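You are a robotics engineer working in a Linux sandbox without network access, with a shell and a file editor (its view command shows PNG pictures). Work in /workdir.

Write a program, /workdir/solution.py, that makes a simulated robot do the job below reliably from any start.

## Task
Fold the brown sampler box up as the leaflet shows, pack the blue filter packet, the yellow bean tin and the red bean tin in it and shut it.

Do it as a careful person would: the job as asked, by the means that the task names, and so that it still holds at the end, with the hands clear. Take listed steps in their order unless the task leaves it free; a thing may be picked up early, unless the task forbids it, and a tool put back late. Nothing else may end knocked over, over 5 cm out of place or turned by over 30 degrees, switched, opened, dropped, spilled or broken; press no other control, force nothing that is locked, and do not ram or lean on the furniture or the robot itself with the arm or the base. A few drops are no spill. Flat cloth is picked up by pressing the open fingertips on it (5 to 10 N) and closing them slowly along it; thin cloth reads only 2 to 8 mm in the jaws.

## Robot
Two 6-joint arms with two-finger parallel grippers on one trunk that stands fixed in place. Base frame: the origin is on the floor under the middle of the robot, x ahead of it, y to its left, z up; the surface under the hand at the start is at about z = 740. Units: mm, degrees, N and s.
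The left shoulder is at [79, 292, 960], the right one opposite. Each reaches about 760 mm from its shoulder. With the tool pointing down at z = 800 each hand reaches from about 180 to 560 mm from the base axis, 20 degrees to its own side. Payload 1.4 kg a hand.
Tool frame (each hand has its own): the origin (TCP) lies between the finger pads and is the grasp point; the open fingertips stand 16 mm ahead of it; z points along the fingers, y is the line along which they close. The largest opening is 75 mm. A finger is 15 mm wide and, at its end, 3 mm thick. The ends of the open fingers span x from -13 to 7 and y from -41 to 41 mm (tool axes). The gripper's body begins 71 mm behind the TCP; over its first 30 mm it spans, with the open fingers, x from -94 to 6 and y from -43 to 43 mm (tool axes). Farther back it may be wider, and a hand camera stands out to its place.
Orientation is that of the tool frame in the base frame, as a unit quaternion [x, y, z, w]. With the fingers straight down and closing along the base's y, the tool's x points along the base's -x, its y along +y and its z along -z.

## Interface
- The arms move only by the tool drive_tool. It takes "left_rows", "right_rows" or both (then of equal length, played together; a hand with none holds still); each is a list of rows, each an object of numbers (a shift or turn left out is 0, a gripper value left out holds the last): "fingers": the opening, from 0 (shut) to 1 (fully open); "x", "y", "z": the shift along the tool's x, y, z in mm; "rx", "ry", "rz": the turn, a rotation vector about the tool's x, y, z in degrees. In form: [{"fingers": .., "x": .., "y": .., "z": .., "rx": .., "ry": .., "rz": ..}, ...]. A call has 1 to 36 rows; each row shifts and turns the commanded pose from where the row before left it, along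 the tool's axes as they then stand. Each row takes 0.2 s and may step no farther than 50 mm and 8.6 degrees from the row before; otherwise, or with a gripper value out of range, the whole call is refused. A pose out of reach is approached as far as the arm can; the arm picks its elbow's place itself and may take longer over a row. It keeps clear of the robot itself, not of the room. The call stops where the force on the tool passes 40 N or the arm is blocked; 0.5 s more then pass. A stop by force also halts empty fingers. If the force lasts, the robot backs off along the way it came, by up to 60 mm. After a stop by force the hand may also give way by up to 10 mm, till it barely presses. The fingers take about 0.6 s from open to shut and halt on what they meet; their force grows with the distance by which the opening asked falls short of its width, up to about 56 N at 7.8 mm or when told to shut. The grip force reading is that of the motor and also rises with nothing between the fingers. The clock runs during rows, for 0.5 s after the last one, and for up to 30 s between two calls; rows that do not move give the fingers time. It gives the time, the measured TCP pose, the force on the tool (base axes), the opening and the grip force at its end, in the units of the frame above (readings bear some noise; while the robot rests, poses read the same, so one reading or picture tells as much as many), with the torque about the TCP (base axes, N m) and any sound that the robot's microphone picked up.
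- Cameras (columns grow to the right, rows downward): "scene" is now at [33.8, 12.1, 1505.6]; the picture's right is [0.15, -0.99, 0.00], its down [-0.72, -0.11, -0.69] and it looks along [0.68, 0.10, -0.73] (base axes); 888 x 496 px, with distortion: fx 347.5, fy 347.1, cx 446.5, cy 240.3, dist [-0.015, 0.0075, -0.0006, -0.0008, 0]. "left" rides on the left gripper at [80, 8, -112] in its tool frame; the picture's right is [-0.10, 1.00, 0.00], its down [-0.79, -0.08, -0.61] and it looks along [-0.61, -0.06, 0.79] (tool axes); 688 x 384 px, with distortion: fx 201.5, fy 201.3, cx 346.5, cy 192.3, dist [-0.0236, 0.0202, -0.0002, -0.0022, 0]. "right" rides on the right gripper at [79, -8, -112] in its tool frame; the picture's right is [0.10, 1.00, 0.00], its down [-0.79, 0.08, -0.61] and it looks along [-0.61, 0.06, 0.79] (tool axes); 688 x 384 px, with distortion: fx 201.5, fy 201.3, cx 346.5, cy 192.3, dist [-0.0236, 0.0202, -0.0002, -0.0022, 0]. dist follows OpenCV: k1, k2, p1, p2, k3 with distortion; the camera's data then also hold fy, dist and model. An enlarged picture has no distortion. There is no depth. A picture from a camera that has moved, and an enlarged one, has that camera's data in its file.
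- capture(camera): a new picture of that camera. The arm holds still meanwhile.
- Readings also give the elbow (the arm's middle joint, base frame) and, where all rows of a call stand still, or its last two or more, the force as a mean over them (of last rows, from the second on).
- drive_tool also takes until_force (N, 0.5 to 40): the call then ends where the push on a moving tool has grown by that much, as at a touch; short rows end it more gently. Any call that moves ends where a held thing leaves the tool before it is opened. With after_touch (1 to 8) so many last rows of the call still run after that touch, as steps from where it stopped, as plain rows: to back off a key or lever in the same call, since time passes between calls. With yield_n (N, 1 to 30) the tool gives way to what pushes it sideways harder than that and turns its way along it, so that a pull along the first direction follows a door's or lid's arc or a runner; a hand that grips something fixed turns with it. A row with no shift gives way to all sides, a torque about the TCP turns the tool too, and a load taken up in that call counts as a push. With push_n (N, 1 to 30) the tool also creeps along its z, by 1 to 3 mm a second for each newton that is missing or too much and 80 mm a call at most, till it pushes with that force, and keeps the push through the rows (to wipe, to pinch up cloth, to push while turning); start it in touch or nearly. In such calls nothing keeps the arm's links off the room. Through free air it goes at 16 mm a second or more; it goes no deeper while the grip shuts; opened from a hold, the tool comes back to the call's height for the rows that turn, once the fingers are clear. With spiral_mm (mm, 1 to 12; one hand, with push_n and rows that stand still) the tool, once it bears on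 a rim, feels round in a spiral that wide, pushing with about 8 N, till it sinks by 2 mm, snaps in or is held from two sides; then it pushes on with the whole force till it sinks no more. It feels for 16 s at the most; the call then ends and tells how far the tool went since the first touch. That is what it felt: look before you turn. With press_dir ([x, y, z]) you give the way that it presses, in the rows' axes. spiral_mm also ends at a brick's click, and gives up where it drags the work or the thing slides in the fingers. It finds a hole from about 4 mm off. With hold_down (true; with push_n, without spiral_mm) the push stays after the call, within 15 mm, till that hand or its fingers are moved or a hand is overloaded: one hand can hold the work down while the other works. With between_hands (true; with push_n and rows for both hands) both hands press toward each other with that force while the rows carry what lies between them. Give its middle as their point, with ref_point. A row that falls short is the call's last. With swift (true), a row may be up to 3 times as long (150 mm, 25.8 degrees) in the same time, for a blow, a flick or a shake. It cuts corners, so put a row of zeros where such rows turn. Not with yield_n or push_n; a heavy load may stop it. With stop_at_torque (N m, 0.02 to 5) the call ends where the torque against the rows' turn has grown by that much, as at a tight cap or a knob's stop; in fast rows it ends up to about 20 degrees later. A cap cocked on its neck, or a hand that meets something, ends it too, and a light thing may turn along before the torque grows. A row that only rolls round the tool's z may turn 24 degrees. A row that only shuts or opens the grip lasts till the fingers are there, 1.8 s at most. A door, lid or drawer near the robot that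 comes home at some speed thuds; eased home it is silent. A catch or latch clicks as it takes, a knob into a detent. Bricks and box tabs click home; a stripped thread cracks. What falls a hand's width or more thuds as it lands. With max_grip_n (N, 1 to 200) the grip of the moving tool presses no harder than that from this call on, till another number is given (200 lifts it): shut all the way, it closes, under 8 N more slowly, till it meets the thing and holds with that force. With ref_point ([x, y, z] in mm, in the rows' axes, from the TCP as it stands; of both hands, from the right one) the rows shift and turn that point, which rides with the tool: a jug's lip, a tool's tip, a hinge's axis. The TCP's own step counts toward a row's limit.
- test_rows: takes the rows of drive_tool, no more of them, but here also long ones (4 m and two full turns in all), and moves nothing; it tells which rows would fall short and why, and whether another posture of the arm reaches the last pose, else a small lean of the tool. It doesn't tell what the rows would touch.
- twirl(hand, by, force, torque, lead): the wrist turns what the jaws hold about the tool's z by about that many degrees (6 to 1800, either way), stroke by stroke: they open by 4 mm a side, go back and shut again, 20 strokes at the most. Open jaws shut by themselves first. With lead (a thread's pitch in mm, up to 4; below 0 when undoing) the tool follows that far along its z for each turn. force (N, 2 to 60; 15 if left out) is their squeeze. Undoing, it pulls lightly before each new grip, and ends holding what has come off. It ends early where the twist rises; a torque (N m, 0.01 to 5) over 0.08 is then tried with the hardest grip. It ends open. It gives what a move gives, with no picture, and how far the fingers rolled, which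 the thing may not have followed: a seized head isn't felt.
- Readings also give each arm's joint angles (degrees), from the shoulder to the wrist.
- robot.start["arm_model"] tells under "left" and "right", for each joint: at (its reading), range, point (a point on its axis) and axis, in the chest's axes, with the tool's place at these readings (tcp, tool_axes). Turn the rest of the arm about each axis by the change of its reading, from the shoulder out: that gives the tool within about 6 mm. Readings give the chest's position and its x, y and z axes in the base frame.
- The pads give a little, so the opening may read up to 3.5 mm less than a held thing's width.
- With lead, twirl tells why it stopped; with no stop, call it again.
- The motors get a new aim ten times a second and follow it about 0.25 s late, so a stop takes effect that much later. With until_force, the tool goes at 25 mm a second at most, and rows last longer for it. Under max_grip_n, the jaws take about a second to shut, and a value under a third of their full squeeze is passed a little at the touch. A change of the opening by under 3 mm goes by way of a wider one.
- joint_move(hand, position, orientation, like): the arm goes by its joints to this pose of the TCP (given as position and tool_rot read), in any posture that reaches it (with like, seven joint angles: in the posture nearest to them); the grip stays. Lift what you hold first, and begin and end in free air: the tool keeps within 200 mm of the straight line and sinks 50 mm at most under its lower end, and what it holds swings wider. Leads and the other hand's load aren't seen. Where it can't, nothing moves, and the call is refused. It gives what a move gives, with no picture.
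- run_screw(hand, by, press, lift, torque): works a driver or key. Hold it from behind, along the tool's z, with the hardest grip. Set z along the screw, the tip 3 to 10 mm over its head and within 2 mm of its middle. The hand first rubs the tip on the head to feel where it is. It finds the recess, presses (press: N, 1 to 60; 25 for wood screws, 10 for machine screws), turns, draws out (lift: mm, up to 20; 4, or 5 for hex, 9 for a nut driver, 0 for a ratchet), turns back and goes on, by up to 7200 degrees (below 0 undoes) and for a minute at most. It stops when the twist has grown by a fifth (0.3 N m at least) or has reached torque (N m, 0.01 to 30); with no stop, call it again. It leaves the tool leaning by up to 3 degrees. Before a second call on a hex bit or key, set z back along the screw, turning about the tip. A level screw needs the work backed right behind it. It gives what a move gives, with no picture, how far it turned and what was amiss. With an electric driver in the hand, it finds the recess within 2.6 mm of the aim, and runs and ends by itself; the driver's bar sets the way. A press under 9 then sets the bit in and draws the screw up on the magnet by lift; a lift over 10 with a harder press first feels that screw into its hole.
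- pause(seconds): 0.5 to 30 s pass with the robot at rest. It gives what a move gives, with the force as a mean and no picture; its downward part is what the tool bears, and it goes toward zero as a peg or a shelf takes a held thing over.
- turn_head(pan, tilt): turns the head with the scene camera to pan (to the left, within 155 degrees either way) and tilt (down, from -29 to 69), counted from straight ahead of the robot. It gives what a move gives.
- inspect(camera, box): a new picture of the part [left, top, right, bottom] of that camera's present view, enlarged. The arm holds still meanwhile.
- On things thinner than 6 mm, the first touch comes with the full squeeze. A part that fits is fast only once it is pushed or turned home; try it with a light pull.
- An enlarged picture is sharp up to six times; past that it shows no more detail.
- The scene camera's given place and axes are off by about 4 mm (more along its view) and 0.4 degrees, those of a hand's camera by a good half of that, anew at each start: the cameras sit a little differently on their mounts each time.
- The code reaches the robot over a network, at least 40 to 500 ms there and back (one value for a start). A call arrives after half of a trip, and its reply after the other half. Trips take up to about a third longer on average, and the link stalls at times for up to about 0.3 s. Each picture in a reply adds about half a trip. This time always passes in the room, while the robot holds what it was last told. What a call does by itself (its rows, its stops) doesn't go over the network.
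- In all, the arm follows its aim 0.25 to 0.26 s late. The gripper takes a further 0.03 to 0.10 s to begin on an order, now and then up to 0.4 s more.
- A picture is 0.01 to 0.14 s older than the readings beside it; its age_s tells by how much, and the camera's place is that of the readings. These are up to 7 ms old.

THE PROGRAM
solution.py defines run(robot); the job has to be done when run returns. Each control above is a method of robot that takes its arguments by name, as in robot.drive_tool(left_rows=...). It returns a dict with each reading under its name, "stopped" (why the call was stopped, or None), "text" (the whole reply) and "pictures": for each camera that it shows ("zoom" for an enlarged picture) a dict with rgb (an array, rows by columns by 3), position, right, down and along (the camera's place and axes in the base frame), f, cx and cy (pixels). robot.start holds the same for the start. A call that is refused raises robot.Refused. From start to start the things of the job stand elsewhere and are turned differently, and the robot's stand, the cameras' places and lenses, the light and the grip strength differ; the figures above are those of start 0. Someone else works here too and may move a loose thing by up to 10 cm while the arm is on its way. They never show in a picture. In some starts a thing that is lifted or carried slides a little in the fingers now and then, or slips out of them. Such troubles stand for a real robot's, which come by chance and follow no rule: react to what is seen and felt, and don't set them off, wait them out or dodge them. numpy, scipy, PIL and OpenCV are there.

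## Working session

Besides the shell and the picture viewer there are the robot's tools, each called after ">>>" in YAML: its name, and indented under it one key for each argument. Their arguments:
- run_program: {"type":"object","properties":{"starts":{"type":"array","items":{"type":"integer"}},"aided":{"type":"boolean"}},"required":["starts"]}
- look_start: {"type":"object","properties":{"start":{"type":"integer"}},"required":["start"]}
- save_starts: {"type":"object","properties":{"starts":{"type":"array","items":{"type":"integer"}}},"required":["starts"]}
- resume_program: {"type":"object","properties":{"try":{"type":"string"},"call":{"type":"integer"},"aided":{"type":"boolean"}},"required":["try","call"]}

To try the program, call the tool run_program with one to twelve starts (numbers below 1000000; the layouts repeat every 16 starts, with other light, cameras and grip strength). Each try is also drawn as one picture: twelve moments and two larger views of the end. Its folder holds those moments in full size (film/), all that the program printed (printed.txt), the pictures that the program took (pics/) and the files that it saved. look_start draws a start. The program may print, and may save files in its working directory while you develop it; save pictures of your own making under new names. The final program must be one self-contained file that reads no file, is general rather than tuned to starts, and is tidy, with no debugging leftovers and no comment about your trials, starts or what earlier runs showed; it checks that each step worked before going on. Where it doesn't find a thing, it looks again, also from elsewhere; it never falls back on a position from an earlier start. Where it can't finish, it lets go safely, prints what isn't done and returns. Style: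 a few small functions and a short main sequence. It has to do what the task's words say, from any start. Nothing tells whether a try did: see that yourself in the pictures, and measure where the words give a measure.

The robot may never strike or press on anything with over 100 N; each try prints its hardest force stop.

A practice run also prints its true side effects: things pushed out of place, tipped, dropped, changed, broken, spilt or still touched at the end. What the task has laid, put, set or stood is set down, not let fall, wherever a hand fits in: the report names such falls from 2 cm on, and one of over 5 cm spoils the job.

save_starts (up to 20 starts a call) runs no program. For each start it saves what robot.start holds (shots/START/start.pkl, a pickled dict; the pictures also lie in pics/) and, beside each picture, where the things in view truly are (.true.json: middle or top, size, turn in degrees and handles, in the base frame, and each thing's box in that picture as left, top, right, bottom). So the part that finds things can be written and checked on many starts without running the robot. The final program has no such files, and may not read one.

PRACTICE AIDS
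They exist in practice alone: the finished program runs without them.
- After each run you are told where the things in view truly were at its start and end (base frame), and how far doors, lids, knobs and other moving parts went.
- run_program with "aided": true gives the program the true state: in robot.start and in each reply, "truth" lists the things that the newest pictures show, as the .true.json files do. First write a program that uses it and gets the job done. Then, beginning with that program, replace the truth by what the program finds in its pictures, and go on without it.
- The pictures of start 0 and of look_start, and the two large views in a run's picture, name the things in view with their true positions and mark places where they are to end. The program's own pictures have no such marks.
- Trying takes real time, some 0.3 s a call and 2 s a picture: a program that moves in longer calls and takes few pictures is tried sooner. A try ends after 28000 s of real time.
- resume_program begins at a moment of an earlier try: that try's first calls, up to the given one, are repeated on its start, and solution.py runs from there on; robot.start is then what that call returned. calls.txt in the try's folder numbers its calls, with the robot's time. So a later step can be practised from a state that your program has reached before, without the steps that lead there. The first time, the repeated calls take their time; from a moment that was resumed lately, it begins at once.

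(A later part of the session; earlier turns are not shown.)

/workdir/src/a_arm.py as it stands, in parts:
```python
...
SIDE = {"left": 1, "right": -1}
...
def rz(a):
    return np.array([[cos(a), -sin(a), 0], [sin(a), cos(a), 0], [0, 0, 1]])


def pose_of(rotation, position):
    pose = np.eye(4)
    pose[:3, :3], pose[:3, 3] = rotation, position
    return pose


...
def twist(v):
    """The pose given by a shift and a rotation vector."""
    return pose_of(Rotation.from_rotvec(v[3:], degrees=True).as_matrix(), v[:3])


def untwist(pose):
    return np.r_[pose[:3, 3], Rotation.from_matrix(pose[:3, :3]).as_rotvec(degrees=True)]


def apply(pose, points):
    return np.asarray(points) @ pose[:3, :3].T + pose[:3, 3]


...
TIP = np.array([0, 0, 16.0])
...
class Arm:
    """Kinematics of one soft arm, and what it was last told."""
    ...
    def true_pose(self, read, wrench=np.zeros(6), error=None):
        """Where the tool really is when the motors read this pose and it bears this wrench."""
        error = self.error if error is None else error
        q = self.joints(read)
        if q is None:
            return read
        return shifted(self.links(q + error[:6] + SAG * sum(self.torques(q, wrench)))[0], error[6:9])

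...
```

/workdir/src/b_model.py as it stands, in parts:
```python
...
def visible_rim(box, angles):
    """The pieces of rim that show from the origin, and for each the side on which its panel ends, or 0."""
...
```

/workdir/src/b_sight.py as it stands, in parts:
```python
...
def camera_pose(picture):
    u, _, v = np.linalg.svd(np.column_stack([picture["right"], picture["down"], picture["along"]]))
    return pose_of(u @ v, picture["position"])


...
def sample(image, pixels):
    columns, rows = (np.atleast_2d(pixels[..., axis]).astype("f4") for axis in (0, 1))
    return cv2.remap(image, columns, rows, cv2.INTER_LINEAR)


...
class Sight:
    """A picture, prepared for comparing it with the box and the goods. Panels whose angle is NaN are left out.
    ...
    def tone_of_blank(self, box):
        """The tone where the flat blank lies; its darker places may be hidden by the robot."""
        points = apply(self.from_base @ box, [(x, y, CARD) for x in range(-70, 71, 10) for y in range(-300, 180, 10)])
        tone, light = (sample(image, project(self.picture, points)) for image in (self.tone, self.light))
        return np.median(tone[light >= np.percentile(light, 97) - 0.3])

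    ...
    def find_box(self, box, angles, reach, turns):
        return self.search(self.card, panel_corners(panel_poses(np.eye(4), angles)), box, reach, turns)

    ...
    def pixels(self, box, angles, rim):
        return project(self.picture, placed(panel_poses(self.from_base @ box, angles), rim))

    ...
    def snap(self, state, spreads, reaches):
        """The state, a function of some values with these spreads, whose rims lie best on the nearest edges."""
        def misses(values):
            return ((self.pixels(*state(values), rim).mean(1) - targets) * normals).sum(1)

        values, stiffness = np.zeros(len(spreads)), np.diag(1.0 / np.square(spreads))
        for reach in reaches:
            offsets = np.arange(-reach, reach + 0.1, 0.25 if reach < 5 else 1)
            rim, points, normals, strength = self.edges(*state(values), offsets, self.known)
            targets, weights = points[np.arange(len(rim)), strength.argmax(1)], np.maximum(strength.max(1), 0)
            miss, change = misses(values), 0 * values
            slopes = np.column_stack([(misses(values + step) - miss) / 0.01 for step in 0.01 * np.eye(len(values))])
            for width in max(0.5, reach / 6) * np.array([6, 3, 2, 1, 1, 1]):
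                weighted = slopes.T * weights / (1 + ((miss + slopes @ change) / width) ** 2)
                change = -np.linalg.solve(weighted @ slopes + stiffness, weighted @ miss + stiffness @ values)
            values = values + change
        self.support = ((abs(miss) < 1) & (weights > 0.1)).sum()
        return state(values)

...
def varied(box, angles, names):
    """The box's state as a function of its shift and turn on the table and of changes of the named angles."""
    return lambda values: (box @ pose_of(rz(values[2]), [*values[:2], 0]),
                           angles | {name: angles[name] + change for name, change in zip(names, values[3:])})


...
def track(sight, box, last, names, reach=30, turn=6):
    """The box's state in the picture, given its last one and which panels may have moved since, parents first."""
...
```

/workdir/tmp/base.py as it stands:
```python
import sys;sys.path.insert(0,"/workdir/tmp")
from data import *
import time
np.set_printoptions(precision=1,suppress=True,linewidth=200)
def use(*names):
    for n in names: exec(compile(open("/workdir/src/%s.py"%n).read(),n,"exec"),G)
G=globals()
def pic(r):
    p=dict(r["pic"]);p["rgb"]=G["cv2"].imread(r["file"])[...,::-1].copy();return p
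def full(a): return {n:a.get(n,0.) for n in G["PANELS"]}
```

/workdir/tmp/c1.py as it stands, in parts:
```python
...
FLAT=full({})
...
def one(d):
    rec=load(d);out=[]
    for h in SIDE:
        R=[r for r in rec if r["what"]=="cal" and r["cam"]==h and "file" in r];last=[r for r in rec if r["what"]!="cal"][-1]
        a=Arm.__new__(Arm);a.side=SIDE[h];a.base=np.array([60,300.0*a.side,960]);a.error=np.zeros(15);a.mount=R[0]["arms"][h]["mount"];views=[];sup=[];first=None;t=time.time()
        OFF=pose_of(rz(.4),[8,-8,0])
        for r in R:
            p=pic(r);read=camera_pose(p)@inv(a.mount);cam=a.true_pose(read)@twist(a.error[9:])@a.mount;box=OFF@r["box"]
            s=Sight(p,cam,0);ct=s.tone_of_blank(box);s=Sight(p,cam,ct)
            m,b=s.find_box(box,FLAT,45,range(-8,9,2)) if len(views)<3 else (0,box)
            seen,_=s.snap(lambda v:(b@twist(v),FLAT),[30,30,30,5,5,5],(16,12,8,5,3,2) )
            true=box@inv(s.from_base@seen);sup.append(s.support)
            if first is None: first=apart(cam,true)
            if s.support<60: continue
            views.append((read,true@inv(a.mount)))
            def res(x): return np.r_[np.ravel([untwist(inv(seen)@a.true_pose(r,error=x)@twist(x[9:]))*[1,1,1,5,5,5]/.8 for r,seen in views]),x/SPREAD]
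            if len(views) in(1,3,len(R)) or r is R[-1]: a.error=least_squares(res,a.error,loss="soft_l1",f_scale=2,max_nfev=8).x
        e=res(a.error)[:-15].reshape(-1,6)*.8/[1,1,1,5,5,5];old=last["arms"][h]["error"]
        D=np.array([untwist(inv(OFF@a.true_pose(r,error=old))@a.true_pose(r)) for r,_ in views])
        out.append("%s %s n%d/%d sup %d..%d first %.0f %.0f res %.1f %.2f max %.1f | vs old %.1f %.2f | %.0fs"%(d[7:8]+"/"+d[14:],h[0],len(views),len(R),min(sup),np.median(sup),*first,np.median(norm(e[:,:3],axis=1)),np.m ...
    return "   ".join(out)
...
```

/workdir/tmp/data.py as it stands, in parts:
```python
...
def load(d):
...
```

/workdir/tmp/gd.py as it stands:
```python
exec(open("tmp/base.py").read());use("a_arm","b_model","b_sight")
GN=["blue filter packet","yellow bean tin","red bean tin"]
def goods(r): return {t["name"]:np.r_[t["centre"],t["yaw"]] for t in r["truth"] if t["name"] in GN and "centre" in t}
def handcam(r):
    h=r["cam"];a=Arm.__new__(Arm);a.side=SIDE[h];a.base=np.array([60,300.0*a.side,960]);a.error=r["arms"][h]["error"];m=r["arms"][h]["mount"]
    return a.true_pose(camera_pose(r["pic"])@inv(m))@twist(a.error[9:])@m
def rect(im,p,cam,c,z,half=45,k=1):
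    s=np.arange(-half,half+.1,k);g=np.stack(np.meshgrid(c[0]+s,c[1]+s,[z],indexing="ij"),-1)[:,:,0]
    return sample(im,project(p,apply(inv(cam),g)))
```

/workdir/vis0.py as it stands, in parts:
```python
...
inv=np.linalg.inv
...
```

```bash
cd /workdir; python3 - <<'E'
s=open("src/b_sight.py").read()
s=s.replace("self.support = ((abs(miss) < 1) & (weights > 0.1)).sum()","self.support = ((abs(miss) < 1) & (weights > 0.1)).sum() / max(100, sample(self.known, targets).sum())")
open("src/b_sight.py","w").write(s)
s=open("tmp/c1.py").read()
s=s.replace("m,b=s.find_box(box,FLAT,45,range(-8,9,2)) if len(views)<3 else (0,box)","m,b=s.find_box(box,FLAT,45,range(-8,9,2))")
s=s.replace("(16,12,8,5,3,2) )","(12,12,8,5,3,2) )").replace("if s.support<60: continue","")
s=s.replace('out.append("%s %s n%d','out.append("%.2f/%.2f "%(min(np.array(sup)[norm(e[:,:3],axis=1)<5]),np.median(sup))+" ".join("%d:%.2f/%.0f"%(i,sup[i],norm(e[i,:3])) for i in range(len(e)) if norm(e[i,:3])>5));("%s %s n%d')
open("tmp/c1.py","w").write(s)
E
export OMP_NUM_THREADS=1; python3 tmp/c1.py
```

```text
0.70/0.84    0.77/0.85 
0.71/0.82    0.72/0.87 
0.59/0.81    0.75/0.85 
0.56/0.81 0:0.50/14   0.71/0.80 
0.59/0.81    0.64/0.84 
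0.65/0.77 3:0.55/18   0.71/0.80 0:0.43/35 1:0.41/60 6:0.62/13 8:0.86/6
0.64/0.79 1:0.23/49   0.67/0.81 2:0.49/6
0.56/0.77 4:0.74/7   0.57/0.81 
0.58/0.64 1:0.39/6 3:0.60/9   0.68/0.82 
0.70/0.81 4:0.39/8 8:0.60/18   0.78/0.82 1:0.71/15 4:0.57/7
0.65/0.83    0.76/0.85 0:0.54/38 2:0.74/17 8:0.89/6
0.66/0.82    0.77/0.86 1:0.83/7
```

```bash
cd /workdir; cat > tmp/c1.py <<'E'
exec(open("tmp/gd.py").read())
from multiprocessing import Pool
FLAT=full({})
SPREAD=np.r_[1,1.5,1.5,3,2,2,20,20,15,2.3,2.3,2.3,.25,.25,.25]
def one(d):
    rec=load(d);out=[]
    for h in SIDE:
        R=[r for r in rec if r["what"]=="cal" and r["cam"]==h and "file" in r];last=[r for r in rec if r["what"]!="cal"][-1]
        a=Arm.__new__(Arm);a.side=SIDE[h];a.base=np.array([60,300.0*a.side,960]);a.error=np.zeros(15);a.mount=R[0]["arms"][h]["mount"];t=time.time()
        OFF=pose_of(rz(.4),[8,-8,0]);box=OFF@R[0]["box"];P=[pic(r) for r in R];good=[]
        def cam(p,x): return a.true_pose(camera_pose(p)@inv(a.mount),error=x)@twist(x[9:])@a.mount
        for reach in(60,21,6):
            ct=np.median([Sight(p,cam(p,a.error),0).tone_of_blank(box) for p in P]);views=[]
            for p in P:
                s=Sight(p,cam(p,a.error),ct);b=s.find_box(box,FLAT,reach,np.arange(-4,5)*reach/24)[1]
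                seen,_=s.snap(lambda v:(b@twist(v),FLAT),[30,30,30,5,5,5],np.geomspace(reach/4+3,2,5))
                if s.support>.5: views.append((p,box@inv(s.from_base@seen)))
            def res(x): return np.r_[np.ravel([untwist(a.mount@inv(seen)@cam(p,x)@inv(a.mount))*[1,1,1,5,5,5]/.8 for p,seen in views]),x/SPREAD]
            a.error=least_squares(res,a.error,loss="soft_l1",f_scale=2,max_nfev=12).x
            e=res(a.error)[:-15].reshape(-1,6)*.8/[1,1,1,5,5,5];good.append("%d/%d"%((norm(e[:,:3],axis=1)<5).sum(),len(e)))
        old=last["arms"][h]["error"]
        D=np.array([untwist(inv(OFF@a.true_pose(r,error=old))@a.true_pose(r)) for r in [camera_pose(p)@inv(a.mount) for p in P]])
        out.append("%s %s %s res %.1f %.2f max %.1f | old %.1f %.2f | %.0fs"%(d[7:8]+"/"+d[14:],h[0]," ".join(good),np.median(norm(e[:,:3],axis=1)),np.median(norm(e[:,3:],axis=1)),norm(e[:,:3],axis=1).max(),norm(D[:,:3],axis=1).mean(),norm(D[:,3:],axis=1).mean(),time.time()-t))
    return "   ".join(out)
with Pool(2) as P: print("\n".join(P.map(one,sorted(glob.glob("runs/053_start*")),1)))
E
export OMP_NUM_THREADS=1; python3 tmp/c1.py
```

```text
3/16 l 10/11 12/12 12/12 res 1.3 0.30 max 2.6 | old 1.3 0.14 | 16s   3/16 r 11/11 12/12 12/12 res 1.7 0.42 max 3.8 | old 1.4 0.14 | 16s
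3/17 l 11/11 12/12 12/12 res 1.7 0.31 max 2.8 | old 1.3 0.13 | 15s   3/17 r 12/12 12/12 12/12 res 1.5 0.51 max 3.5 | old 1.2 0.07 | 15s
3/18 l 10/11 12/12 12/12 res 1.3 0.38 max 3.6 | old 1.5 0.05 | 15s   3/18 r 12/12 12/12 12/12 res 1.6 0.39 max 2.6 | old 0.7 0.05 | 15s
3/20 l 9/11 12/12 12/12 res 1.8 0.38 max 3.7 | old 1.1 0.14 | 15s   3/20 r 9/9 12/12 12/12 res 0.9 0.35 max 2.0 | old 0.9 0.11 | 15s
3/21 l 12/12 12/12 12/12 res 1.4 0.36 max 3.4 | old 0.9 0.08 | 16s   3/21 r 11/12 12/12 12/12 res 0.9 0.27 max 1.5 | old 0.6 0.07 | 16s
3/22 l 8/10 11/12 12/12 res 1.1 0.38 max 4.5 | old 0.9 0.08 | 15s   3/22 r 11/11 12/12 12/12 res 1.6 0.44 max 3.0 | old 0.8 0.11 | 14s
3/24 l 8/9 12/12 12/12 res 1.5 0.28 max 3.3 | old 1.6 0.19 | 13s   3/24 r 12/12 12/12 12/12 res 1.5 0.37 max 2.6 | old 1.4 0.11 | 13s
3/25 l 7/8 11/12 11/12 res 3.2 0.64 max 7.6 | old 2.0 0.30 | 13s   3/25 r 12/12 13/13 13/13 res 1.8 0.32 max 4.7 | old 1.3 0.15 | 14s
3/26 l 8/10 11/12 11/12 res 1.6 0.35 max 8.7 | old 1.2 0.32 | 15s   3/26 r 12/12 12/12 12/12 res 1.6 0.45 max 3.0 | old 1.2 0.23 | 12s
3/29 l 10/11 11/12 12/12 res 1.3 0.32 max 2.2 | old 1.1 0.07 | 13s   3/29 r 9/10 12/12 12/12 res 1.2 0.33 max 3.0 | old 1.0 0.12 | 10s
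3/30 l 12/12 12/12 12/12 res 1.5 0.39 max 3.8 | old 1.1 0.05 | 11s   3/30 r 10/11 12/12 12/12 res 1.5 0.38 max 2.6 | old 1.7 0.21 | 12s
3/31 l 9/10 12/12 12/12 res 1.9 0.31 max 2.5 | old 1.2 0.16 | 17s   3/31 r 12/12 12/12 12/12 res 1.6 0.40 max 2.6 | old 1.1 0.09 | 10s
```

```bash
cd /workdir; python3 - <<'E'
s=open("tmp/c1.py").read()
s=s.replace("for reach in(60,21,6):","for reach in(60,12):")
s=s.replace('        out.append("%s %s %s res','        out.append(str(np.mean([apply(a.true_pose(r),TIP)-apply(OFF@a.true_pose(r,error=old),TIP) for r in [camera_pose(p)@inv(a.mount) for p in P]],0))+" ".join(good));("%s %s %s res')
open("tmp/c2.py","w").write(s)
E
cat > tmp/ev2.py <<'E'
exec(open("tmp/base.py").read());use("a_arm","b_model","b_sight")
from multiprocessing import Pool
FLAT=full({})
def setup(d):
    rec=load(d);r=[r for r in rec if r["zoom"]][0];p=pic(r);ct=Sight(p,camera_pose(p),0).tone_of_blank(r["box"]);s=Sight(p,camera_pose(p),ct)
    b=s.find_box(r["box"],FLAT,30,range(-2,3))[1];seen,_=s.snap(lambda v:(b@twist(v),FLAT),[20,20,8,.3,.3,3],(8,5,3,2));return rec,ct,r["box"]@inv(seen)
def one(d):
    rec,ct,fix=setup(d);out=[];rng=np.random.default_rng(0)
    for i,r in enumerate(rec):
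        if not r["zoom"] or "file" not in r or not(r["what"]=="hover" or r["what"].endswith("?")) or r["box"][1,3]>200: continue
        p=pic(r);t=time.time();s=Sight(p,fix@camera_pose(p),ct);T=full(r["true"]);names=[];A=dict(T)
        nxt=[q for q in rec[i+1:] if q["what"]!="hover"][:1];kind=r["what"] if r["what"]!="hover" else "h:"+(nxt[0]["what"]+"".join(nxt[0]["names"][:1]) if nxt else "")
        if r["what"]=="fold?": A[r["names"][0]]=np.nan;kind+=r["names"][0]
        if r["what"]=="tuck_lid?": names=["lid"];A|={"back wall":90,"lid":58}
        box,A=track(s,r["box"]@pose_of(rz(rng.normal()*1.5),[*rng.normal(size=2)*6,0]),A,names,120)
        out.append((kind,*untwist(inv(r["box"])@box)[[0,1,5]],s.match,s.support,time.time()-t,d[-2:]+"/%d"%i))
        if names: print(d[-2:],i,"%.0f %.0f true %.0f %.0f"%(A["back wall"],A["lid"],T["back wall"],T["lid"]),out[-1][1:6])
    return out
if __name__=="__main__":
    with Pool(2) as P: R=sum(P.map(one,sorted(glob.glob("runs/053_start*")),1),[])
    for k in sorted({r[0] for r in R}):
        S=[r for r in R if r[0]==k];E=np.array([r[1:7] for r in S]);print("%-28s"%k,len(S),E[:,:3].std(0),abs(E[:,:3]).max(0),"m %.2f %.2f sup %.2f %.2f t %.1f"%(E[:,3].min(),np.median(E[:,3]),E[:,4].min(),np.median(E[:,4]),E[:,5].mean()),[r[7] for r in S if max(map(abs,r[1:4]))>4][:4])
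E
export OMP_NUM_THREADS=1; python3 tmp/c2.py; python3 tmp/ev2.py
```

```text
[-0.5  1.2 -0.5]10/11 12/12   [-0.8 -0.6 -0.4]11/11 12/12
[-0.   1.2 -0.3]11/11 12/12   [-1.   0.5  0.1]12/12 12/12
[-0.3  0.9 -1.4]10/11 11/12   [-0.1  0.5  0.4]12/12 12/12
[ 0.5 -0.  -0.9]9/11 12/12   [-0.8  0.2 -0. ]9/9 12/12
[-0.   0.9 -1.4]12/12 12/12   [ 0.2  0.3 -0.1]11/12 12/12
[-0.1  0.3 -0.5]8/10 12/12   [-0.3  0.6 -0.2]11/11 12/12
[ 0.9  1.3 -0.1]8/9 12/12   [-0.4 -0.7 -0.8]12/12 12/12
[ 1.5 -0.2 -1.1]7/8 11/12   [-0.2 -0.7  0.7]12/12 13/13
[-0.   0.8 -0.7]8/10 11/12   [ 0.4  0.8 -0.3]12/12 12/12
[ 0.   0.9 -0.1]10/11 12/12   [ 0.5  0.4 -0.8]9/10 12/12
[-0.5  0.4 -0.6]12/12 12/12   [-1.1  0.4 -0.4]10/11 12/12
[-0.2  0.9 -0.9]9/10 12/12   [-0.3  0.7  0.2]12/12 12/12
25 141 95 53 true 39 56 (np.float64(0.4003201277931794), np.float64(-1.880663490107274), np.float64(-0.5017743669710187), np.float32(1.1287893), np.float64(0.6157966267494678))
25 144 90 89 true 39 94 (np.float64(-0.15410341025437901), np.float64(-0.7349624682302291), np.float64(0.07338604163654673), np.float32(1.3440489), np.float64(0.6149329418829652))
17 129 93 55 true 39 56 (np.float64(-0.8697259771810764), np.float64(-0.7988720118297401), np.float64(0.02088182699472214), np.float32(1.1352009), np.float64(0.6017699115044248))
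17 133 87 62 true 84 64 (np.float64(-1.127951754164485), np.float64(-0.9970447824390511), np.float64(-0.13332313948740265), np.float32(1.0384626), np.float64(0.6278864783154847))
29 129 93 56 true 40 58 (np.float64(-1.3654290007301597), np.float64(-1.795043145342511), np.float64(-0.24980330200885842), np.float32(1.0451232), np.float64(0.5664251696550235))
29 132 90 90 true 40 94 (np.float64(-1.8800463046790128), np.float64(-1.5160512683669722), np.float64(0.14264006803160253), np.float32(1.3665249), np.float64(0.6589473684210526))
31 129 94 55 true 40 58 (np.float64(-2.249380085089342), np.float64(-1.8586631389401091), np.float64(-0.18816930680780317), np.float32(1.0867722), np.float64(0.5897922329727983))
31 132 89 90 true 40 93 (np.float64(-2.6661564099105135), np.float64(-1.9264605717809573), np.float64(0.17233305130810134), np.float32(1.301652), np.float64(0.6728087102330315))
fold?far wall                19 [0.7 0.6 0.2] [1.7 2.  0.5] m 0.75 0.92 sup 0.43 0.55 t 0.2 []
fold?far wing                5 [1.  0.4 0.1] [2.6 1.4 0.5] m 1.16 1.36 sup 0.52 0.58 t 0.2 []
fold?lid flap                4 [0.8 0.5 0. ] [2.3 1.5 0.3] m 1.38 1.42 sup 0.66 0.69 t 0.2 []
fold?near wall               22 [3.1 1.7 0.4] [8.9 5.5 1.5] m 0.70 0.82 sup 0.30 0.53 t 0.2 ['17/44', '18/44', '20/45', '21/42']
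fold?near wing               4 [1.3 0.4 0.2] [1.6 1.2 0.3] m 1.29 1.34 sup 0.63 0.69 t 0.2 []
h:bring_homefar wall         1 [0. 0. 0.] [0.5 0.  0. ] m 1.01 1.01 sup 0.84 0.84 t 0.2 []
h:bring_homenear wall        11 [0.3 0.3 0.1] [0.9 0.5 0.2] m 0.40 0.95 sup 0.66 0.73 t 0.2 []
h:fold?far wall              19 [0.5 0.4 0.1] [1.6 1.1 0.3] m 1.11 1.28 sup 0.68 0.77 t 0.2 []
h:fold?far wing              5 [0.8 0.3 0.1] [2.3 1.1 0.4] m 1.53 1.58 sup 0.67 0.69 t 0.2 []
h:fold?lid flap              4 [0.9 0.5 0.1] [2.  1.7 0.3] m 1.47 1.53 sup 0.67 0.70 t 0.2 []
h:fold?near wall             22 [0.5 0.4 0.1] [1.5 0.9 0.3] m 1.11 1.19 sup 0.67 0.79 t 0.2 []
h:fold?near wing             4 [0.6 0.4 0.1] [2.3 1.  0.4] m 1.10 1.15 sup 0.60 0.69 t 0.2 []
h:goods                      35 [0.6 0.4 0.1] [1.9 1.4 0.3] m 0.41 1.18 sup 0.40 0.81 t 0.2 []
h:lift_lidback wall          4 [1.  0.5 0.1] [2.4 1.3 0.3] m 1.12 1.20 sup 0.66 0.72 t 0.2 []
h:pinchfar wall              40 [0.5 0.4 0.1] [1.7 1.4 0.3] m 0.94 1.12 sup 0.65 0.73 t 0.2 []
h:pinchfar wing              11 [0.7 0.5 0.1] [2.6 1.5 0.4] m 1.38 1.51 sup 0.68 0.72 t 0.2 []
h:pinchinner wall            42 [0.5 0.5 0.1] [1.7 1.1 0.3] m 1.29 1.42 sup 0.75 0.79 t 0.2 []
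h:pinchlid flap              8 [0.8 0.4 0.1] [2.2 1.6 0.3] m 1.46 1.51 sup 0.65 0.71 t 0.2 []
h:pinchnear wall             31 [0.3 0.2 0.1] [0.9 0.5 0.1] m 0.40 1.02 sup 0.70 0.81 t 0.2 []
h:pinchnear wing             15 [0.7 0.5 0.1] [2.5 1.2 0.4] m 1.26 1.44 sup 0.62 0.71 t 0.2 []
h:raise_backback wall        4 [0.9 0.5 0.1] [2.5 1.7 0.3] m 1.37 1.44 sup 0.64 0.66 t 0.2 []
h:roll_frontfront wall       20 [0.7 0.5 0.1] [2.3 1.2 0.4] m 1.10 1.25 sup 0.70 0.76 t 0.2 []
h:tuck_lid?back wall         8 [ 0.9 11.3  0.3] [ 2.5 33.1  0.9] m 0.75 1.15 sup 0.18 0.53 t 0.2 ['17/132']
h:turn_earfar back ear       4 [0.8 0.8 0.1] [1.7 1.1 0.5] m 1.15 1.19 sup 0.69 0.72 t 0.2 []
h:turn_earfar front ear      10 [0.5 0.4 0.1] [1.4 1.  0.2] m 1.20 1.26 sup 0.76 0.79 t 0.2 []
h:turn_earnear back ear      9 [0.7 0.8 0.1] [2.1 2.  0.4] m 1.00 1.13 sup 0.66 0.74 t 0.2 []
h:turn_earnear front ear     15 [0.6 0.5 0.1] [1.7 1.2 0.3] m 0.89 0.97 sup 0.70 0.80 t 0.2 []
tuck_lid?                    8 [1.  0.5 0.2] [2.7 1.9 0.5] m 1.04 1.13 sup 0.57 0.62 t 1.0 []
```

```bash
cd /workdir; cat > tmp/ev3.py <<'E'
exec(open("tmp/ev2.py").read().split("def one")[0])
def one(d):
    rec,ct,fix=setup(d);out=[]
    for i,r in enumerate(rec):
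        if r["what"]!="fold?" or "file" not in r: continue
        n=r["names"][0];p=pic(r);s=Sight(p,fix@camera_pose(p),ct);T=full(r["true"]);prev=rec[i-1];o=[untwist(inv(r["box"])@prev["box"])[[0,1,5]]]
        for A in (full(prev["true"])|{n:np.nan},full(prev["true"])|{n:90}):
            b,_=s.snap(varied(prev["box"],A,[]),[4,4,1.5],(6,4,2.5,1.5));o.append(untwist(inv(r["box"])@b)[[0,1,5]])
        out.append((n,np.ravel(o),T[n],T.get(n.replace("wall","front ear"))))
    return out
with Pool(2) as P: R=sum(P.map(one,sorted(glob.glob("runs/053_start*")),1),[])
for k in sorted({r[0] for r in R}):
    E=np.array([r[1] for r in R if r[0]==k]);print(k,len(E),"\n mean",E.mean(0),"\n max ",abs(E).max(0),np.percentile([r[2:] for r in R if r[0]==k],(0,50,100),axis=0).T.ravel())
E
OMP_NUM_THREADS=1 python3 tmp/ev3.py
```

```text
far wall 19 
 mean [ 1.9 -0.6  0.1 -0.2 -0.4  0.1  0.1 -0.3  0.1] 
 max  [4.9 2.4 0.5 1.7 2.  0.4 4.3 1.9 0.7] [ 84.   86.8  90.1 -37.3   0.1   0.6]
far wing 5 
 mean [ 4.1  2.4  0.1 -1.  -0.6  0.4 -0.9 -0.6  0.4] 
 max  [10.5  5.   0.5  2.4  1.4  0.6  2.4  1.4  0.7] [85.  86.  89.2 85.  86.  89.2]
lid flap 4 
 mean [ 1.3 -6.  -0.  -1.3 -1.   0.3 -1.3 -1.1  0.3] 
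 max  [2.  8.2 0.1 2.3 1.6 0.4 2.3 1.6 0.5] [85.9 87.6 88.7 85.9 87.6 88.7]
near wall 22 
 mean [-1.2  0.1  0.1  1.7  0.2  0.1  2.6  0.2  0. ] 
 max  [4.  1.4 0.7 6.1 2.6 1.2 7.7 3.7 0.9] [ 83.   87.   90.2 -41.3   0.    0.1]
near wing 4 
 mean [-7.4  0.2  0.1 -0.9 -0.7  0.3 -0.9 -0.7  0.3] 
 max  [9.8 1.1 0.6 1.6 1.2 0.4 1.6 1.3 0.4] [86.8 87.8 87.9 86.8 87.8 87.9]
```

```bash
cd /workdir; cat > tmp/show2.py <<'E'
exec(open("tmp/ev2.py").read().split("def one")[0])
ims=[]
for a in sys.argv[1:]:
    st,i=a.split("/");rec,ct,fix=setup("runs/053_start"+st);r=rec[int(i)];p=pic(r);s=Sight(p,fix@camera_pose(p),ct);A=full(r["true"])
    im=((p["rgb"][...,::-1]/255.)**.75*255).astype("u1").copy()
    for q in s.pixels(r["box"],A,visible_rim(s.from_base@r["box"],A)[0]).mean(1): cv2.circle(im,tuple(q.round().astype(int)),1,(255,255,0),-1)
    ims.append(im)
cv2.imwrite("tmp/a.png",np.hstack(ims))
E
python3 tmp/show2.py 17/44 21/42
```

```text
(no output)
```

View /workdir/tmp/a.png

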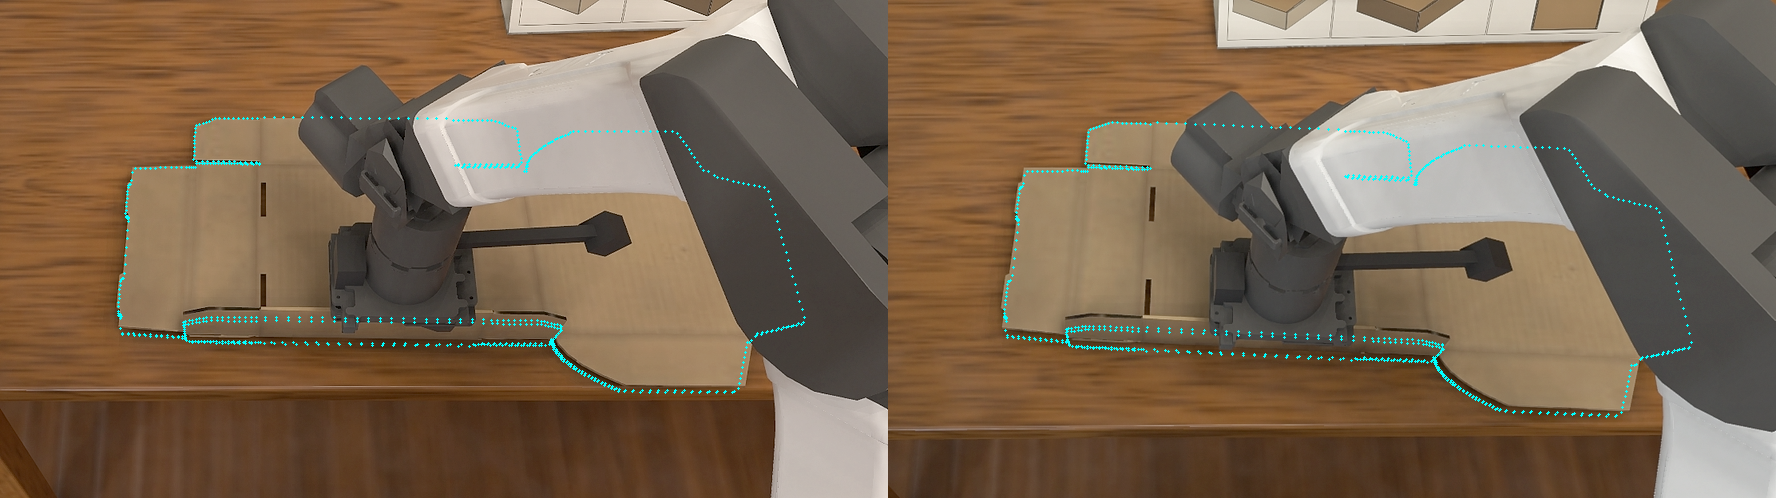

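```bash
cd /workdir; for s in 25 17 29 31; do echo == $s; grep -A40 "STEP shutting the lid 0" runs/053_start$s/log.txt | grep -E "SEE|PEEK|tuck_lid|press_lid|TROUBLE" | sed -E 's/nw=.*I=[0-9]+//' | cut -c1-150 | head -13; done
```

```text
== 25
811    .tuck_lid:7 l tip [ -0.9 102.3 114.5] e [-0.1  0.9 -1.6] 0.4 F [ 0  0 -2] w 0.0 g 43.5
812   SEE  B=90 L=56 flap=78 | [382.3  23.4] -2 moved [ 0.  0. -0.]
813    .tuck_lid:11 l tip [ 0.1 68.8 89.6] e [0.1 0.1 1.3] 0.5 F [0 2 0] w 0.0 g 43.7
813    .tuck_lid:11 r tip [-0.7 42.1 98.9] e [-0.7 -1.6  0.9] 0.3 F [2 0 2] w 0.0 g 43.4
814    .tuck_lid:11 l tip [-0.2 70.1 61.8] e [-0.2 -1.2  1.6] 0.1 F [-3  1  0] w 0.0 g 44.1
814    .tuck_lid:11 r tip [-1.5 46.3 73.2] e [-1.5 -3.   0. ] 0.4 F [-1 -1  2] w 0.0 g 43.6
815    .tuck_lid:13 l tip [ -0.1 140.1 117.5] e [-0.1 -0.1 -0.6] 0.4 F [ 2  0 -2] w 0.0 g 43.7
816     PEEK B=90 L=84 flap=92
817    .tuck_lid:14 r tip [-1.3 47.2 61.1] e [-1.3 -3.1 -1.9] 0.8 F [-4 -2  2] w 0.0 g 43.3
818    .press_lid:2 r tip [ 0.1 47.9 47.3] e [ 0.1 -2.4 -0.3] 0.6 F [2 1 5] w 0.0 g 43.4
820    .press_lid:4 r tip [  0.7  50.5 133.9] e [ 0.7 -0.  -2. ] 0.4 F [ 0  0 -2] w 0.0 g 43.9
824   SEE  B=90 L=56 flap=78 | [382.3  23.4] -2 moved [ 0.  0. -0.]
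837    .tuck_lid:7 l tip [ -0.  100.6 114.7] e [ 0.7 -0.8 -1.4] 0.4 F [ 0  0 -2] w 0.0 g 43.9
== 17
758    .tuck_lid:7 l tip [  1.8 100.3 114.1] e [ 1.5 -0.7 -1.6] 0.5 F [ 1  1 -2] w 0.0 g 44.5
759   SEE  B=90 L=56 flap=79 | [435.3  31.9] 1 moved [ 0.  1. -0.]
760    .tuck_lid:11 l tip [-0.2 68.6 89.2] e [-0.2 -0.2  0.8] 0.4 F [-5  1  2] w 0.0 g 44.0
760    .tuck_lid:11 r tip [-0.9 40.9 96.4] e [-0.9 -3.  -0.7] 0.4 F [-2 -2  1] w 0.0 g 44.5
761    .tuck_lid:11 l tip [ 1.9 68.4 81.5] e [ 1.9 -2.9 21.3] 4.1 F [-1 11 14] w 0.0 g 44.3
761    .tuck_lid:11 r tip [ 0.3 42.9 91.9] e [ 0.3 -6.5 19.5] 0.3 F [-2 -7 19] w 0.0 g 44.2
762    .tuck_lid:13 l tip [  0.7 140.6 117.7] e [ 0.7  0.4 -0.4] 0.7 F [-2 -1 -1] w 0.0 g 44.2
763     PEEK B=90 L=74 flap=91
764    .tuck_lid:14 r tip [ 0.2 46.1 92. ] e [ 0.2 -4.2 29.7] 1.7 F [ 1 -9 28] w 0.0 g 44.8
764 TROUBLE the lid does not go in
770   SEE  B=44 L=40 flap=80 | [435.3  31.9] 1 moved [ 0.  0. -0.]
785    .tuck_lid:7 l tip [ -0.2  99.6 116.4] e [-0.5 -1.1  0.8] 0.5 F [ 0  0 -1] w 0.2 g 44.6
786   SEE  B=84 L=64 flap=80 | [435.2  25.2] 1 moved [-0.1  0.1 -0.1]
== 29
779    .tuck_lid:7 l tip [ -1.9  99.6 115.5] e [-1.2 -1.6 -0.4] 0.4 F [-1  1 -1] w 0.0 g 40.6
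780   SEE  B=90 L=58 flap=78 | [386.8  29.6] -2 moved [-0.  0.  0.]
781    .tuck_lid:11 l tip [-0.5 68.3 89.9] e [-0.5 -0.4  1.5] 0.5 F [0 5 1] w 0.0 g 40.6
781    .tuck_lid:11 r tip [ -1.2  39.4 102. ] e [-1.2 -3.3  0.9] 0.6 F [ 0 -1  3] w 0.0 g 40.8
782    .tuck_lid:11 l tip [-0.2 71.3 60.5] e [-0.2 -0.   0.3] 0.3 F [1 2 1] w 0.0 g 40.4
782    .tuck_lid:11 r tip [-1.  45.2 76.9] e [-1.  -3.6  0.5] 0.9 F [1 0 2] w 0.0 g 40.9
783    .tuck_lid:13 l tip [  0.5 139.9 116.7] e [ 0.5 -0.3 -1.4] 0.4 F [-2  0 -2] w 0.0 g 40.6
784     PEEK B=90 L=84 flap=92
785    .tuck_lid:14 r tip [-0.1 46.3 64.4] e [-0.1 -3.7 -1.9] 0.6 F [ 0 -1  3] w 0.0 g 40.6
786    .press_lid:2 r tip [ 1.2 47.4 50.8] e [ 1.2 -3.1 -0.1] 0.8 F [1 0 6] w 0.0 g 40.4
788    .press_lid:4 r tip [  0.1  49.3 134.1] e [ 0.1 -1.2 -1.8] 0.3 F [-1 -1 -2] w 0.0 g 40.9
792   SEE  B=90 L=58 flap=78 | [386.8  29.6] -2 moved [-0.  0.  0.]
807    .tuck_lid:7 l tip [ -3.4 101.5 116.2] e [-2.5  0.2  0.2] 0.3 F [ 0  1 -3] w 0.0 g 41.0
== 31
753    .tuck_lid:7 l tip [ -0.2 100.4 113.9] e [ 0.7 -0.4 -1.8] 0.6 F [ 0  0 -2] w 0.0 g 41.5
754   SEE  B=90 L=58 flap=79 | [424.4  33.1] -2 moved [-0.  1.  0.]
755    .tuck_lid:11 l tip [-1.1 69.7 87.1] e [-1.1  1.  -1.2] 0.4 F [-4  2  2] w 0.0 g 41.6
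755    .tuck_lid:11 r tip [ -1.7  39.3 100.1] e [-1.7 -3.3 -1.2] 0.8 F [-6 -6  1] w 0.0 g 41.4
756    .tuck_lid:11 l tip [-0.5 70.8 60.5] e [-0.5 -0.6  0.3] 0.4 F [-1  2  1] w 0.0 g 41.9
756    .tuck_lid:11 r tip [-0.8 44.3 75.6] e [-0.8 -4.5 -1.1] 1.1 F [ 0 -2  2] w 0.0 g 41.9
757    .tuck_lid:13 l tip [ -0.2 139.  117.9] e [-0.2 -1.2 -0.2] 0.1 F [-3 -1  0] w 0.0 g 41.7
758     PEEK B=90 L=85 flap=92
759    .tuck_lid:14 r tip [-0.2 46.9 64.9] e [-0.2 -3.1 -1.6] 1.0 F [-1  0  2] w 0.0 g 41.2
760    .press_lid:2 r tip [ 0.8 47.5 51.4] e [ 0.8 -2.9  0.2] 0.9 F [2 2 6] w 0.0 g 41.6
762    .press_lid:4 r tip [  1.6  50.4 135.2] e [ 1.6 -0.1 -0.7] 2.1 F [4 4 0] w 0.0 g 41.1
766   SEE  B=90 L=58 flap=79 | [424.4  33.1] -2 moved [0. 0. 0.]
780    .tuck_lid:7 l tip [ -1.5 100.2 114.5] e [-0.5 -0.6 -1.1] 0.6 F [-1  0 -2] w 0.0 g 41.6
```

```bash
cd /workdir; python3 summ.py 053 17 25 29 31 | cut -c1-520; python3 summ.py 052 | sed -E 's/sett[^ ]* //g; s/\^[a-zA-Z]+[0-9-]+ //g' | cut -c1-260
```

```text
start17 A sett-y sett-b sett-r plac ^nw0 ^nw14 ^nw26 nw=36 nw=85 nw=90 ^fw0 ^fw16 ^fw27 fw=86 fw=90 ^I0 ^I7 ^I15 ^I22 ffe=87 nfe=-10 nfe=87 F51/50/50 F90/80/99 nbe=84 fbe=94 movi ^nwi10 ^nwi13 ^nwi12 ^nwi25 nwi=92 ^fwi1 ^fwi14 ^fwi31 fwi=85 fwi=89 ^flap18 ^flap33 flap=79 lift:B16/L-1/f79 rais:B39/L0/f79 pack-b pack-y pack-r shut:B44/L40/f80!(lid does not go in) shut:B46/L45/f80!(lid does not go in) shut:B47/L45/f80!((right hand): force on too) shut:B49/L47/f80!(box has moved) GIVEUP
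start25 A sett-b sett-r sett-y plac ^nw0 ^nw1 ^nw11 ^nw21!((right hand): force on too) ^nw28 nw=38 nw=85 nw=90 ^fw1!((right hand): force on too) ^fw16 ^fw29 fw=86 fw=90 ^I0 ^I3 ^I10 ^I17 ffe=86 nfe=-41!((left hand): force on tool) nfe=86 F0/5/17!((left hand): force on tool) F51/54/48 F90/81/98 nbe=86 fbe=94 movi ^nwi0!((right hand): force on too) ^nwi0!((right hand): force on too) ^nwi0 ^nwi0 ^nwi7 ^nwi26 nwi=92 ^fwi1 ^fwi26 fwi=92 ^flap4 ^flap25 flap=78 lift:B16/L-2/f78 rais:B39/L0/f78 pack-b pack-y pack-r shut:B9
start29 A sett-b sett-y sett-r plac ^nw5 ^nw21 ^nw32 nw=32 nw=85 nw=89 ^fw1 ^fw9 ^fw24 fw=85 fw=90 ^I0 ^I5 ^I10 ^I17 ffe=88 nfe=-42!((left hand): force on tool) nfe=86 F51/55/38 F51/55/38!((left hand): force on tool) F90/94/85 nbe=76 nbe=83 fbe=93 movi ^nwi16 ^nwi32 nwi=92 ^fwi0 ^fwi6 ^fwi38 fwi=92 ^flap8 ^flap29 flap=78 lift:B15/L-2/f78 rais:B40/L0/f78 pack-b pack-y pack-r shut:B90/L58/f78 shut:B86/L94/f85
start31 B sett-y sett-r sett-b plac ^nw9 ^nw24 nw=24 nw=83 nw=89 ^fw1 ^fw16 ^fw29 fw=86 fw=90 ^I0 ^I6 ^I14 ^I21 ffe=88 nfe=-10 nfe=87 F0/3/23!(inner wall does not go dow) F51/57/48 F90/82/98 nbe=87 fbe=93 movi ^nwi0 ^nwi0 ^nwi1 ^nwi20 ^nwi30 nwi=93 ^fwi1 ^fwi20 ^fwi35 fwi=93 ^flap21 ^flap35 flap=80 lift:B15/L-2/f80 rais:B40/L0/f80 pack-b pack-y pack-r shut:B90/L58/f79 shut:B88/L93/f86
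start0 90 plac nw=47 nw=82 fw=88 ffe=85 nfe=86 F57/81/12 F57/81/12!((left hand): force on tool) F89/75/96 nbe=85 fbe=89 movi nwi=66 nwi=93 fwi=94 flap=100 lift:B16/L-1/f100 rais:B40/L0/f100 pack-b pack-y pack-r shut:B85/L69/f99 GIVEUP
start1 90 plac ^nw0!((right hand): force on too) nw=47 plac nw=87 fw=90 ffe=86 nfe=86 F90/79/100 nbe=76 fbe=89 movi nwi=92 fwi=92 flap=80 lift:B3/L8/f80 lift:B10/L10/f80 lift:B14/L8/f80 rais:B10/L21/f80 rais:B11/L23/f77 GIVEUP
start2 90 plac nw=48 nw=82 fw=88 ffe=87 nfe=84 F52/31/71 F52/32/71 F52/32/71!((left hand): force on tool) F52/32/72 GIVEUP
start3 90 plac nw=48 nw=88 fw=90 ffe=86 nfe=86 F90/70/109 nbe=87 fbe=89 movi nwi=94 fwi=94 flap=101 lift:B16/L-1/f101 rais:B40/L0/f101 pack-b pack-y pack-r shut:B45/L38/f94!((right hand): force on too) GIVEUP
start4 82 plac nw=47 nw=87 fw=88 ^I0!((right hand): force on too) ^I1!((right hand): force on too) ^I1!((right hand): force on too) ^I1!((right hand): force on too) ^I1!((right hand): force on too) ^I1!((right hand): force on too) GIVEUP
start6 82 plac nw=47 nw=88 fw=90 ffe=87 nfe=85 F90/81/98 nbe=83 fbe=89 movi ^nwi0!((right hand): force on too) ^nwi11!((right hand): force on too) nwi=81 fwi=81 flap=77 lift:B14/L-2/f77 rais:B39/L0/f77 pack-b pack-y!((left hand): force on tool) pack-y pack-r s
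start8 75 bean tin is not in) plac nw=48 nw=85 fw=88 ffe=-14 ffe=81 nfe=87 F96/7/13 F96/7/13 F96/7/13 F96/7/13 GIVEUP
start9 90 plac nw=48 nw=87 fw=88 ffe=84 nfe=86 F90/80/99 nbe=86 fbe=89 movi ^nwi0!((right hand): force on too) nwi=56 nwi=93 fwi=93 flap=77 lift:B15/L-2/f77 rais:B40/L0/f77 pack-b pack-y pack-r shut:B87/L65/f77 GIVEUP
start10 82 plac fw=48 nw=31!(near wall is not in finger) nw=85 fw=88 ffe=85 nfe=85 F52/33/68 F52/33/71 F52/33/72 F52/33/72 GIVEUP
start11 90 filter packet is not) plac nw=24!(near wall is not in finger) plac!((right hand): force on too) plac nw=49 nw=88 fw=90 ffe=87 nfe=87 F90/80/99 nbe=85 fbe=89 movi nwi=94 fwi=95 flap=81 lift:B15/L-1/f81 rais:B40/L0/f81 pack-b pack-y pack-r!(red bean t
start12 90 plac nw=48 nw=87 fw=89 ffe=87 nfe=85 F90/80/99 nbe=84 fbe=89 movi nwi=93 fwi=96 flap=67 lift:B15/L-2/f67 rais:B40/L0/f67 pack-b pack-y pack-r shut:B85/L69/f-3 GIVEUP
start14 90 plac nw=46 nw=86 fw=88 ffe=87 nfe=86 F90/78/101 nbe=83 fbe=89 movi ^nwi0!((right hand): force on too) nwi=66 nwi=94 fwi=91 flap=78 lift:B17/L-1/f78 rais:B40/L0/f78 pack-b pack-y pack-r shut:B47/L43/f70!((right hand): force on too) GIVEUP
```

```bash
cd /workdir; for s in 16 17 18 20 21 22 24 25 26 29 30 31; do echo "$s $(grep LAYOUT runs/053_start$s/log.txt | awk '{print $4}') $(sed -n '/STEP locking the front wall 0/,/STEP folding the near back/p' runs/053_start$s/log.txt | grep -E "PEEK|STEP lock|TROUBLE|heard" | sed -E 's/.*STEP.*/|/; s/.*PEEK nw=[0-9-]+ fw=[0-9-]+ F=([0-9-]+) T=([0-9-]+) I=([0-9-]+)/\1\/\2\/\3/; s/.*TROUBLE.*/!/; s/.*heard.*click.*/c/; s/.*heard.*/h/' | tr '\n' ' ' | cut -c1-420)"; done
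```

```text
16 B | 59/19/46 86/73/52 86/77/51 86/84/47 89/98/55 89/97/63 ! | 87/84/59 89/97/59 89/87/77 89/87/78 89/86/78 89/86/79 89/86/79 51/57/45 | 74/1/118 84/10/116 90/59/115 90/62/118 90/62/118 90/65/115 90/67/113 52/30/67 | 87/47/100 89/56/105 90/61/113 90/63/117 90/63/117 90/67/113 90/68/112 52/30/67 
17 A | 65/11/49 85/7/39 90/14/50 90/36/64 87/79/63 88/92/60 89/85/80 90/79/88 89/80/88 89/80/88 89/80/88 51/50/50 | 87/73/74 88/82/78 89/74/98 90/68/112 c 90/81/100 90/80/99 
18 B | 65/13/39 86/18/80 73/12/109 74/9/112 90/12/135 90/45/126 91/56/124 90/57/121 90/58/121 90/60/120 52/32/78 | 84/21/112 90/37/125 90/49/124 91/56/123 90/57/121 90/59/120 90/60/120 52/32/78 | 81/9/116 90/42/121 90/49/124 91/56/124 90/58/121 90/59/120 90/60/120 52/33/78 | 83/6/122 90/37/127 90/44/126 91/55/124 90/57/121 90/58/121 90/59/120 52/31/78 
20 A 
21 B | 61/17/49 84/20/80 71/13/107 73/15/106 83/-4/129 91/40/129 ! | ! h | ! | ! 
22 B | 65/17/35 91/38/20 91/40/20 91/48/20 91/40/20 ! | 89/98/38 89/98/52 89/92/70 89/89/74 89/89/74 89/89/74 89/89/74 52/55/41 | 81/68/56 89/87/75 89/81/86 90/72/99 89/73/100 89/73/100 89/72/100 89/72/101 ! | ! h 
24 B | 67/17/34 88/25/62 86/19/106 88/23/117 90/20/132 90/42/127 91/57/122 90/58/122 90/59/121 90/59/120 59/33/83 | 87/41/106 89/46/116 90/50/123 91/57/122 90/60/120 90/60/120 90/60/119 52/32/77 | 87/42/105 89/47/115 90/50/123 91/57/122 90/60/120 90/60/119 90/60/119 52/32/77 | 87/42/105 89/47/115 90/50/123 90/58/122 90/58/121 90/59/120 90/60/120 54/33/79 
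25 A | 63/17/36 86/10/23 90/18/29 90/51/32 90/97/33 90/98/46 89/93/68 89/90/73 89/90/73 89/90/73 89/90/73 89/89/71 ! | 80/65/58 89/94/67 90/87/76 90/80/86 89/82/84 89/82/85 89/82/85 51/54/48 | 75/58/63 88/79/78 89/80/87 90/69/111 90/72/109 c 90/81/100 90/81/98 
26 B 
29 A | 64/17/35 86/10/23 91/20/27 91/61/29 90/98/33 90/98/48 89/94/67 89/93/68 89/93/68 89/93/68 89/93/69 51/55/38 | 84/64/68 89/85/76 90/74/95 90/69/111 90/70/110 90/77/103 c 90/81/100 ! | 90/81/98 90/81/98 90/82/97 90/82/98 90/82/98 90/84/97 90/84/96 90/84/95 
30 A | 62/16/43 85/9/29 91/19/36 91/58/40 87/88/46 89/97/51 89/90/73 89/88/76 89/88/76 89/88/76 89/87/77 88/86/71 ! h | 0/6/24 0/6/24 0/6/24 0/6/24 0/6/24 0/6/24 0/6/24 0/6/24 0/6/24 0/6/24 0/6/24 0/6/24 | 0/6/24 0/6/24 0/6/24 0/6/24 0/6/24 0/6/24 0/6/24 0/6/24 0/6/24 0/6/24 0/6/24 0/6/24 | 0/6/24 0/6/24 0/6/24 0/6/24 0/6/24 0/6/24 0/6/24 0/6/24 0/6/24 0/6/24 0/6/24 0/6/24 
31 B | 65/13/41 91/79/22 90/97/22 90/97/34 90/99/52 90/98/61 ! | 87/85/53 89/97/54 89/86/79 90/82/84 89/83/84 89/83/84 89/82/84 51/57/48 | 86/43/99 88/77/85 89/74/97 90/70/111 c 90/82/99 90/82/98 
```

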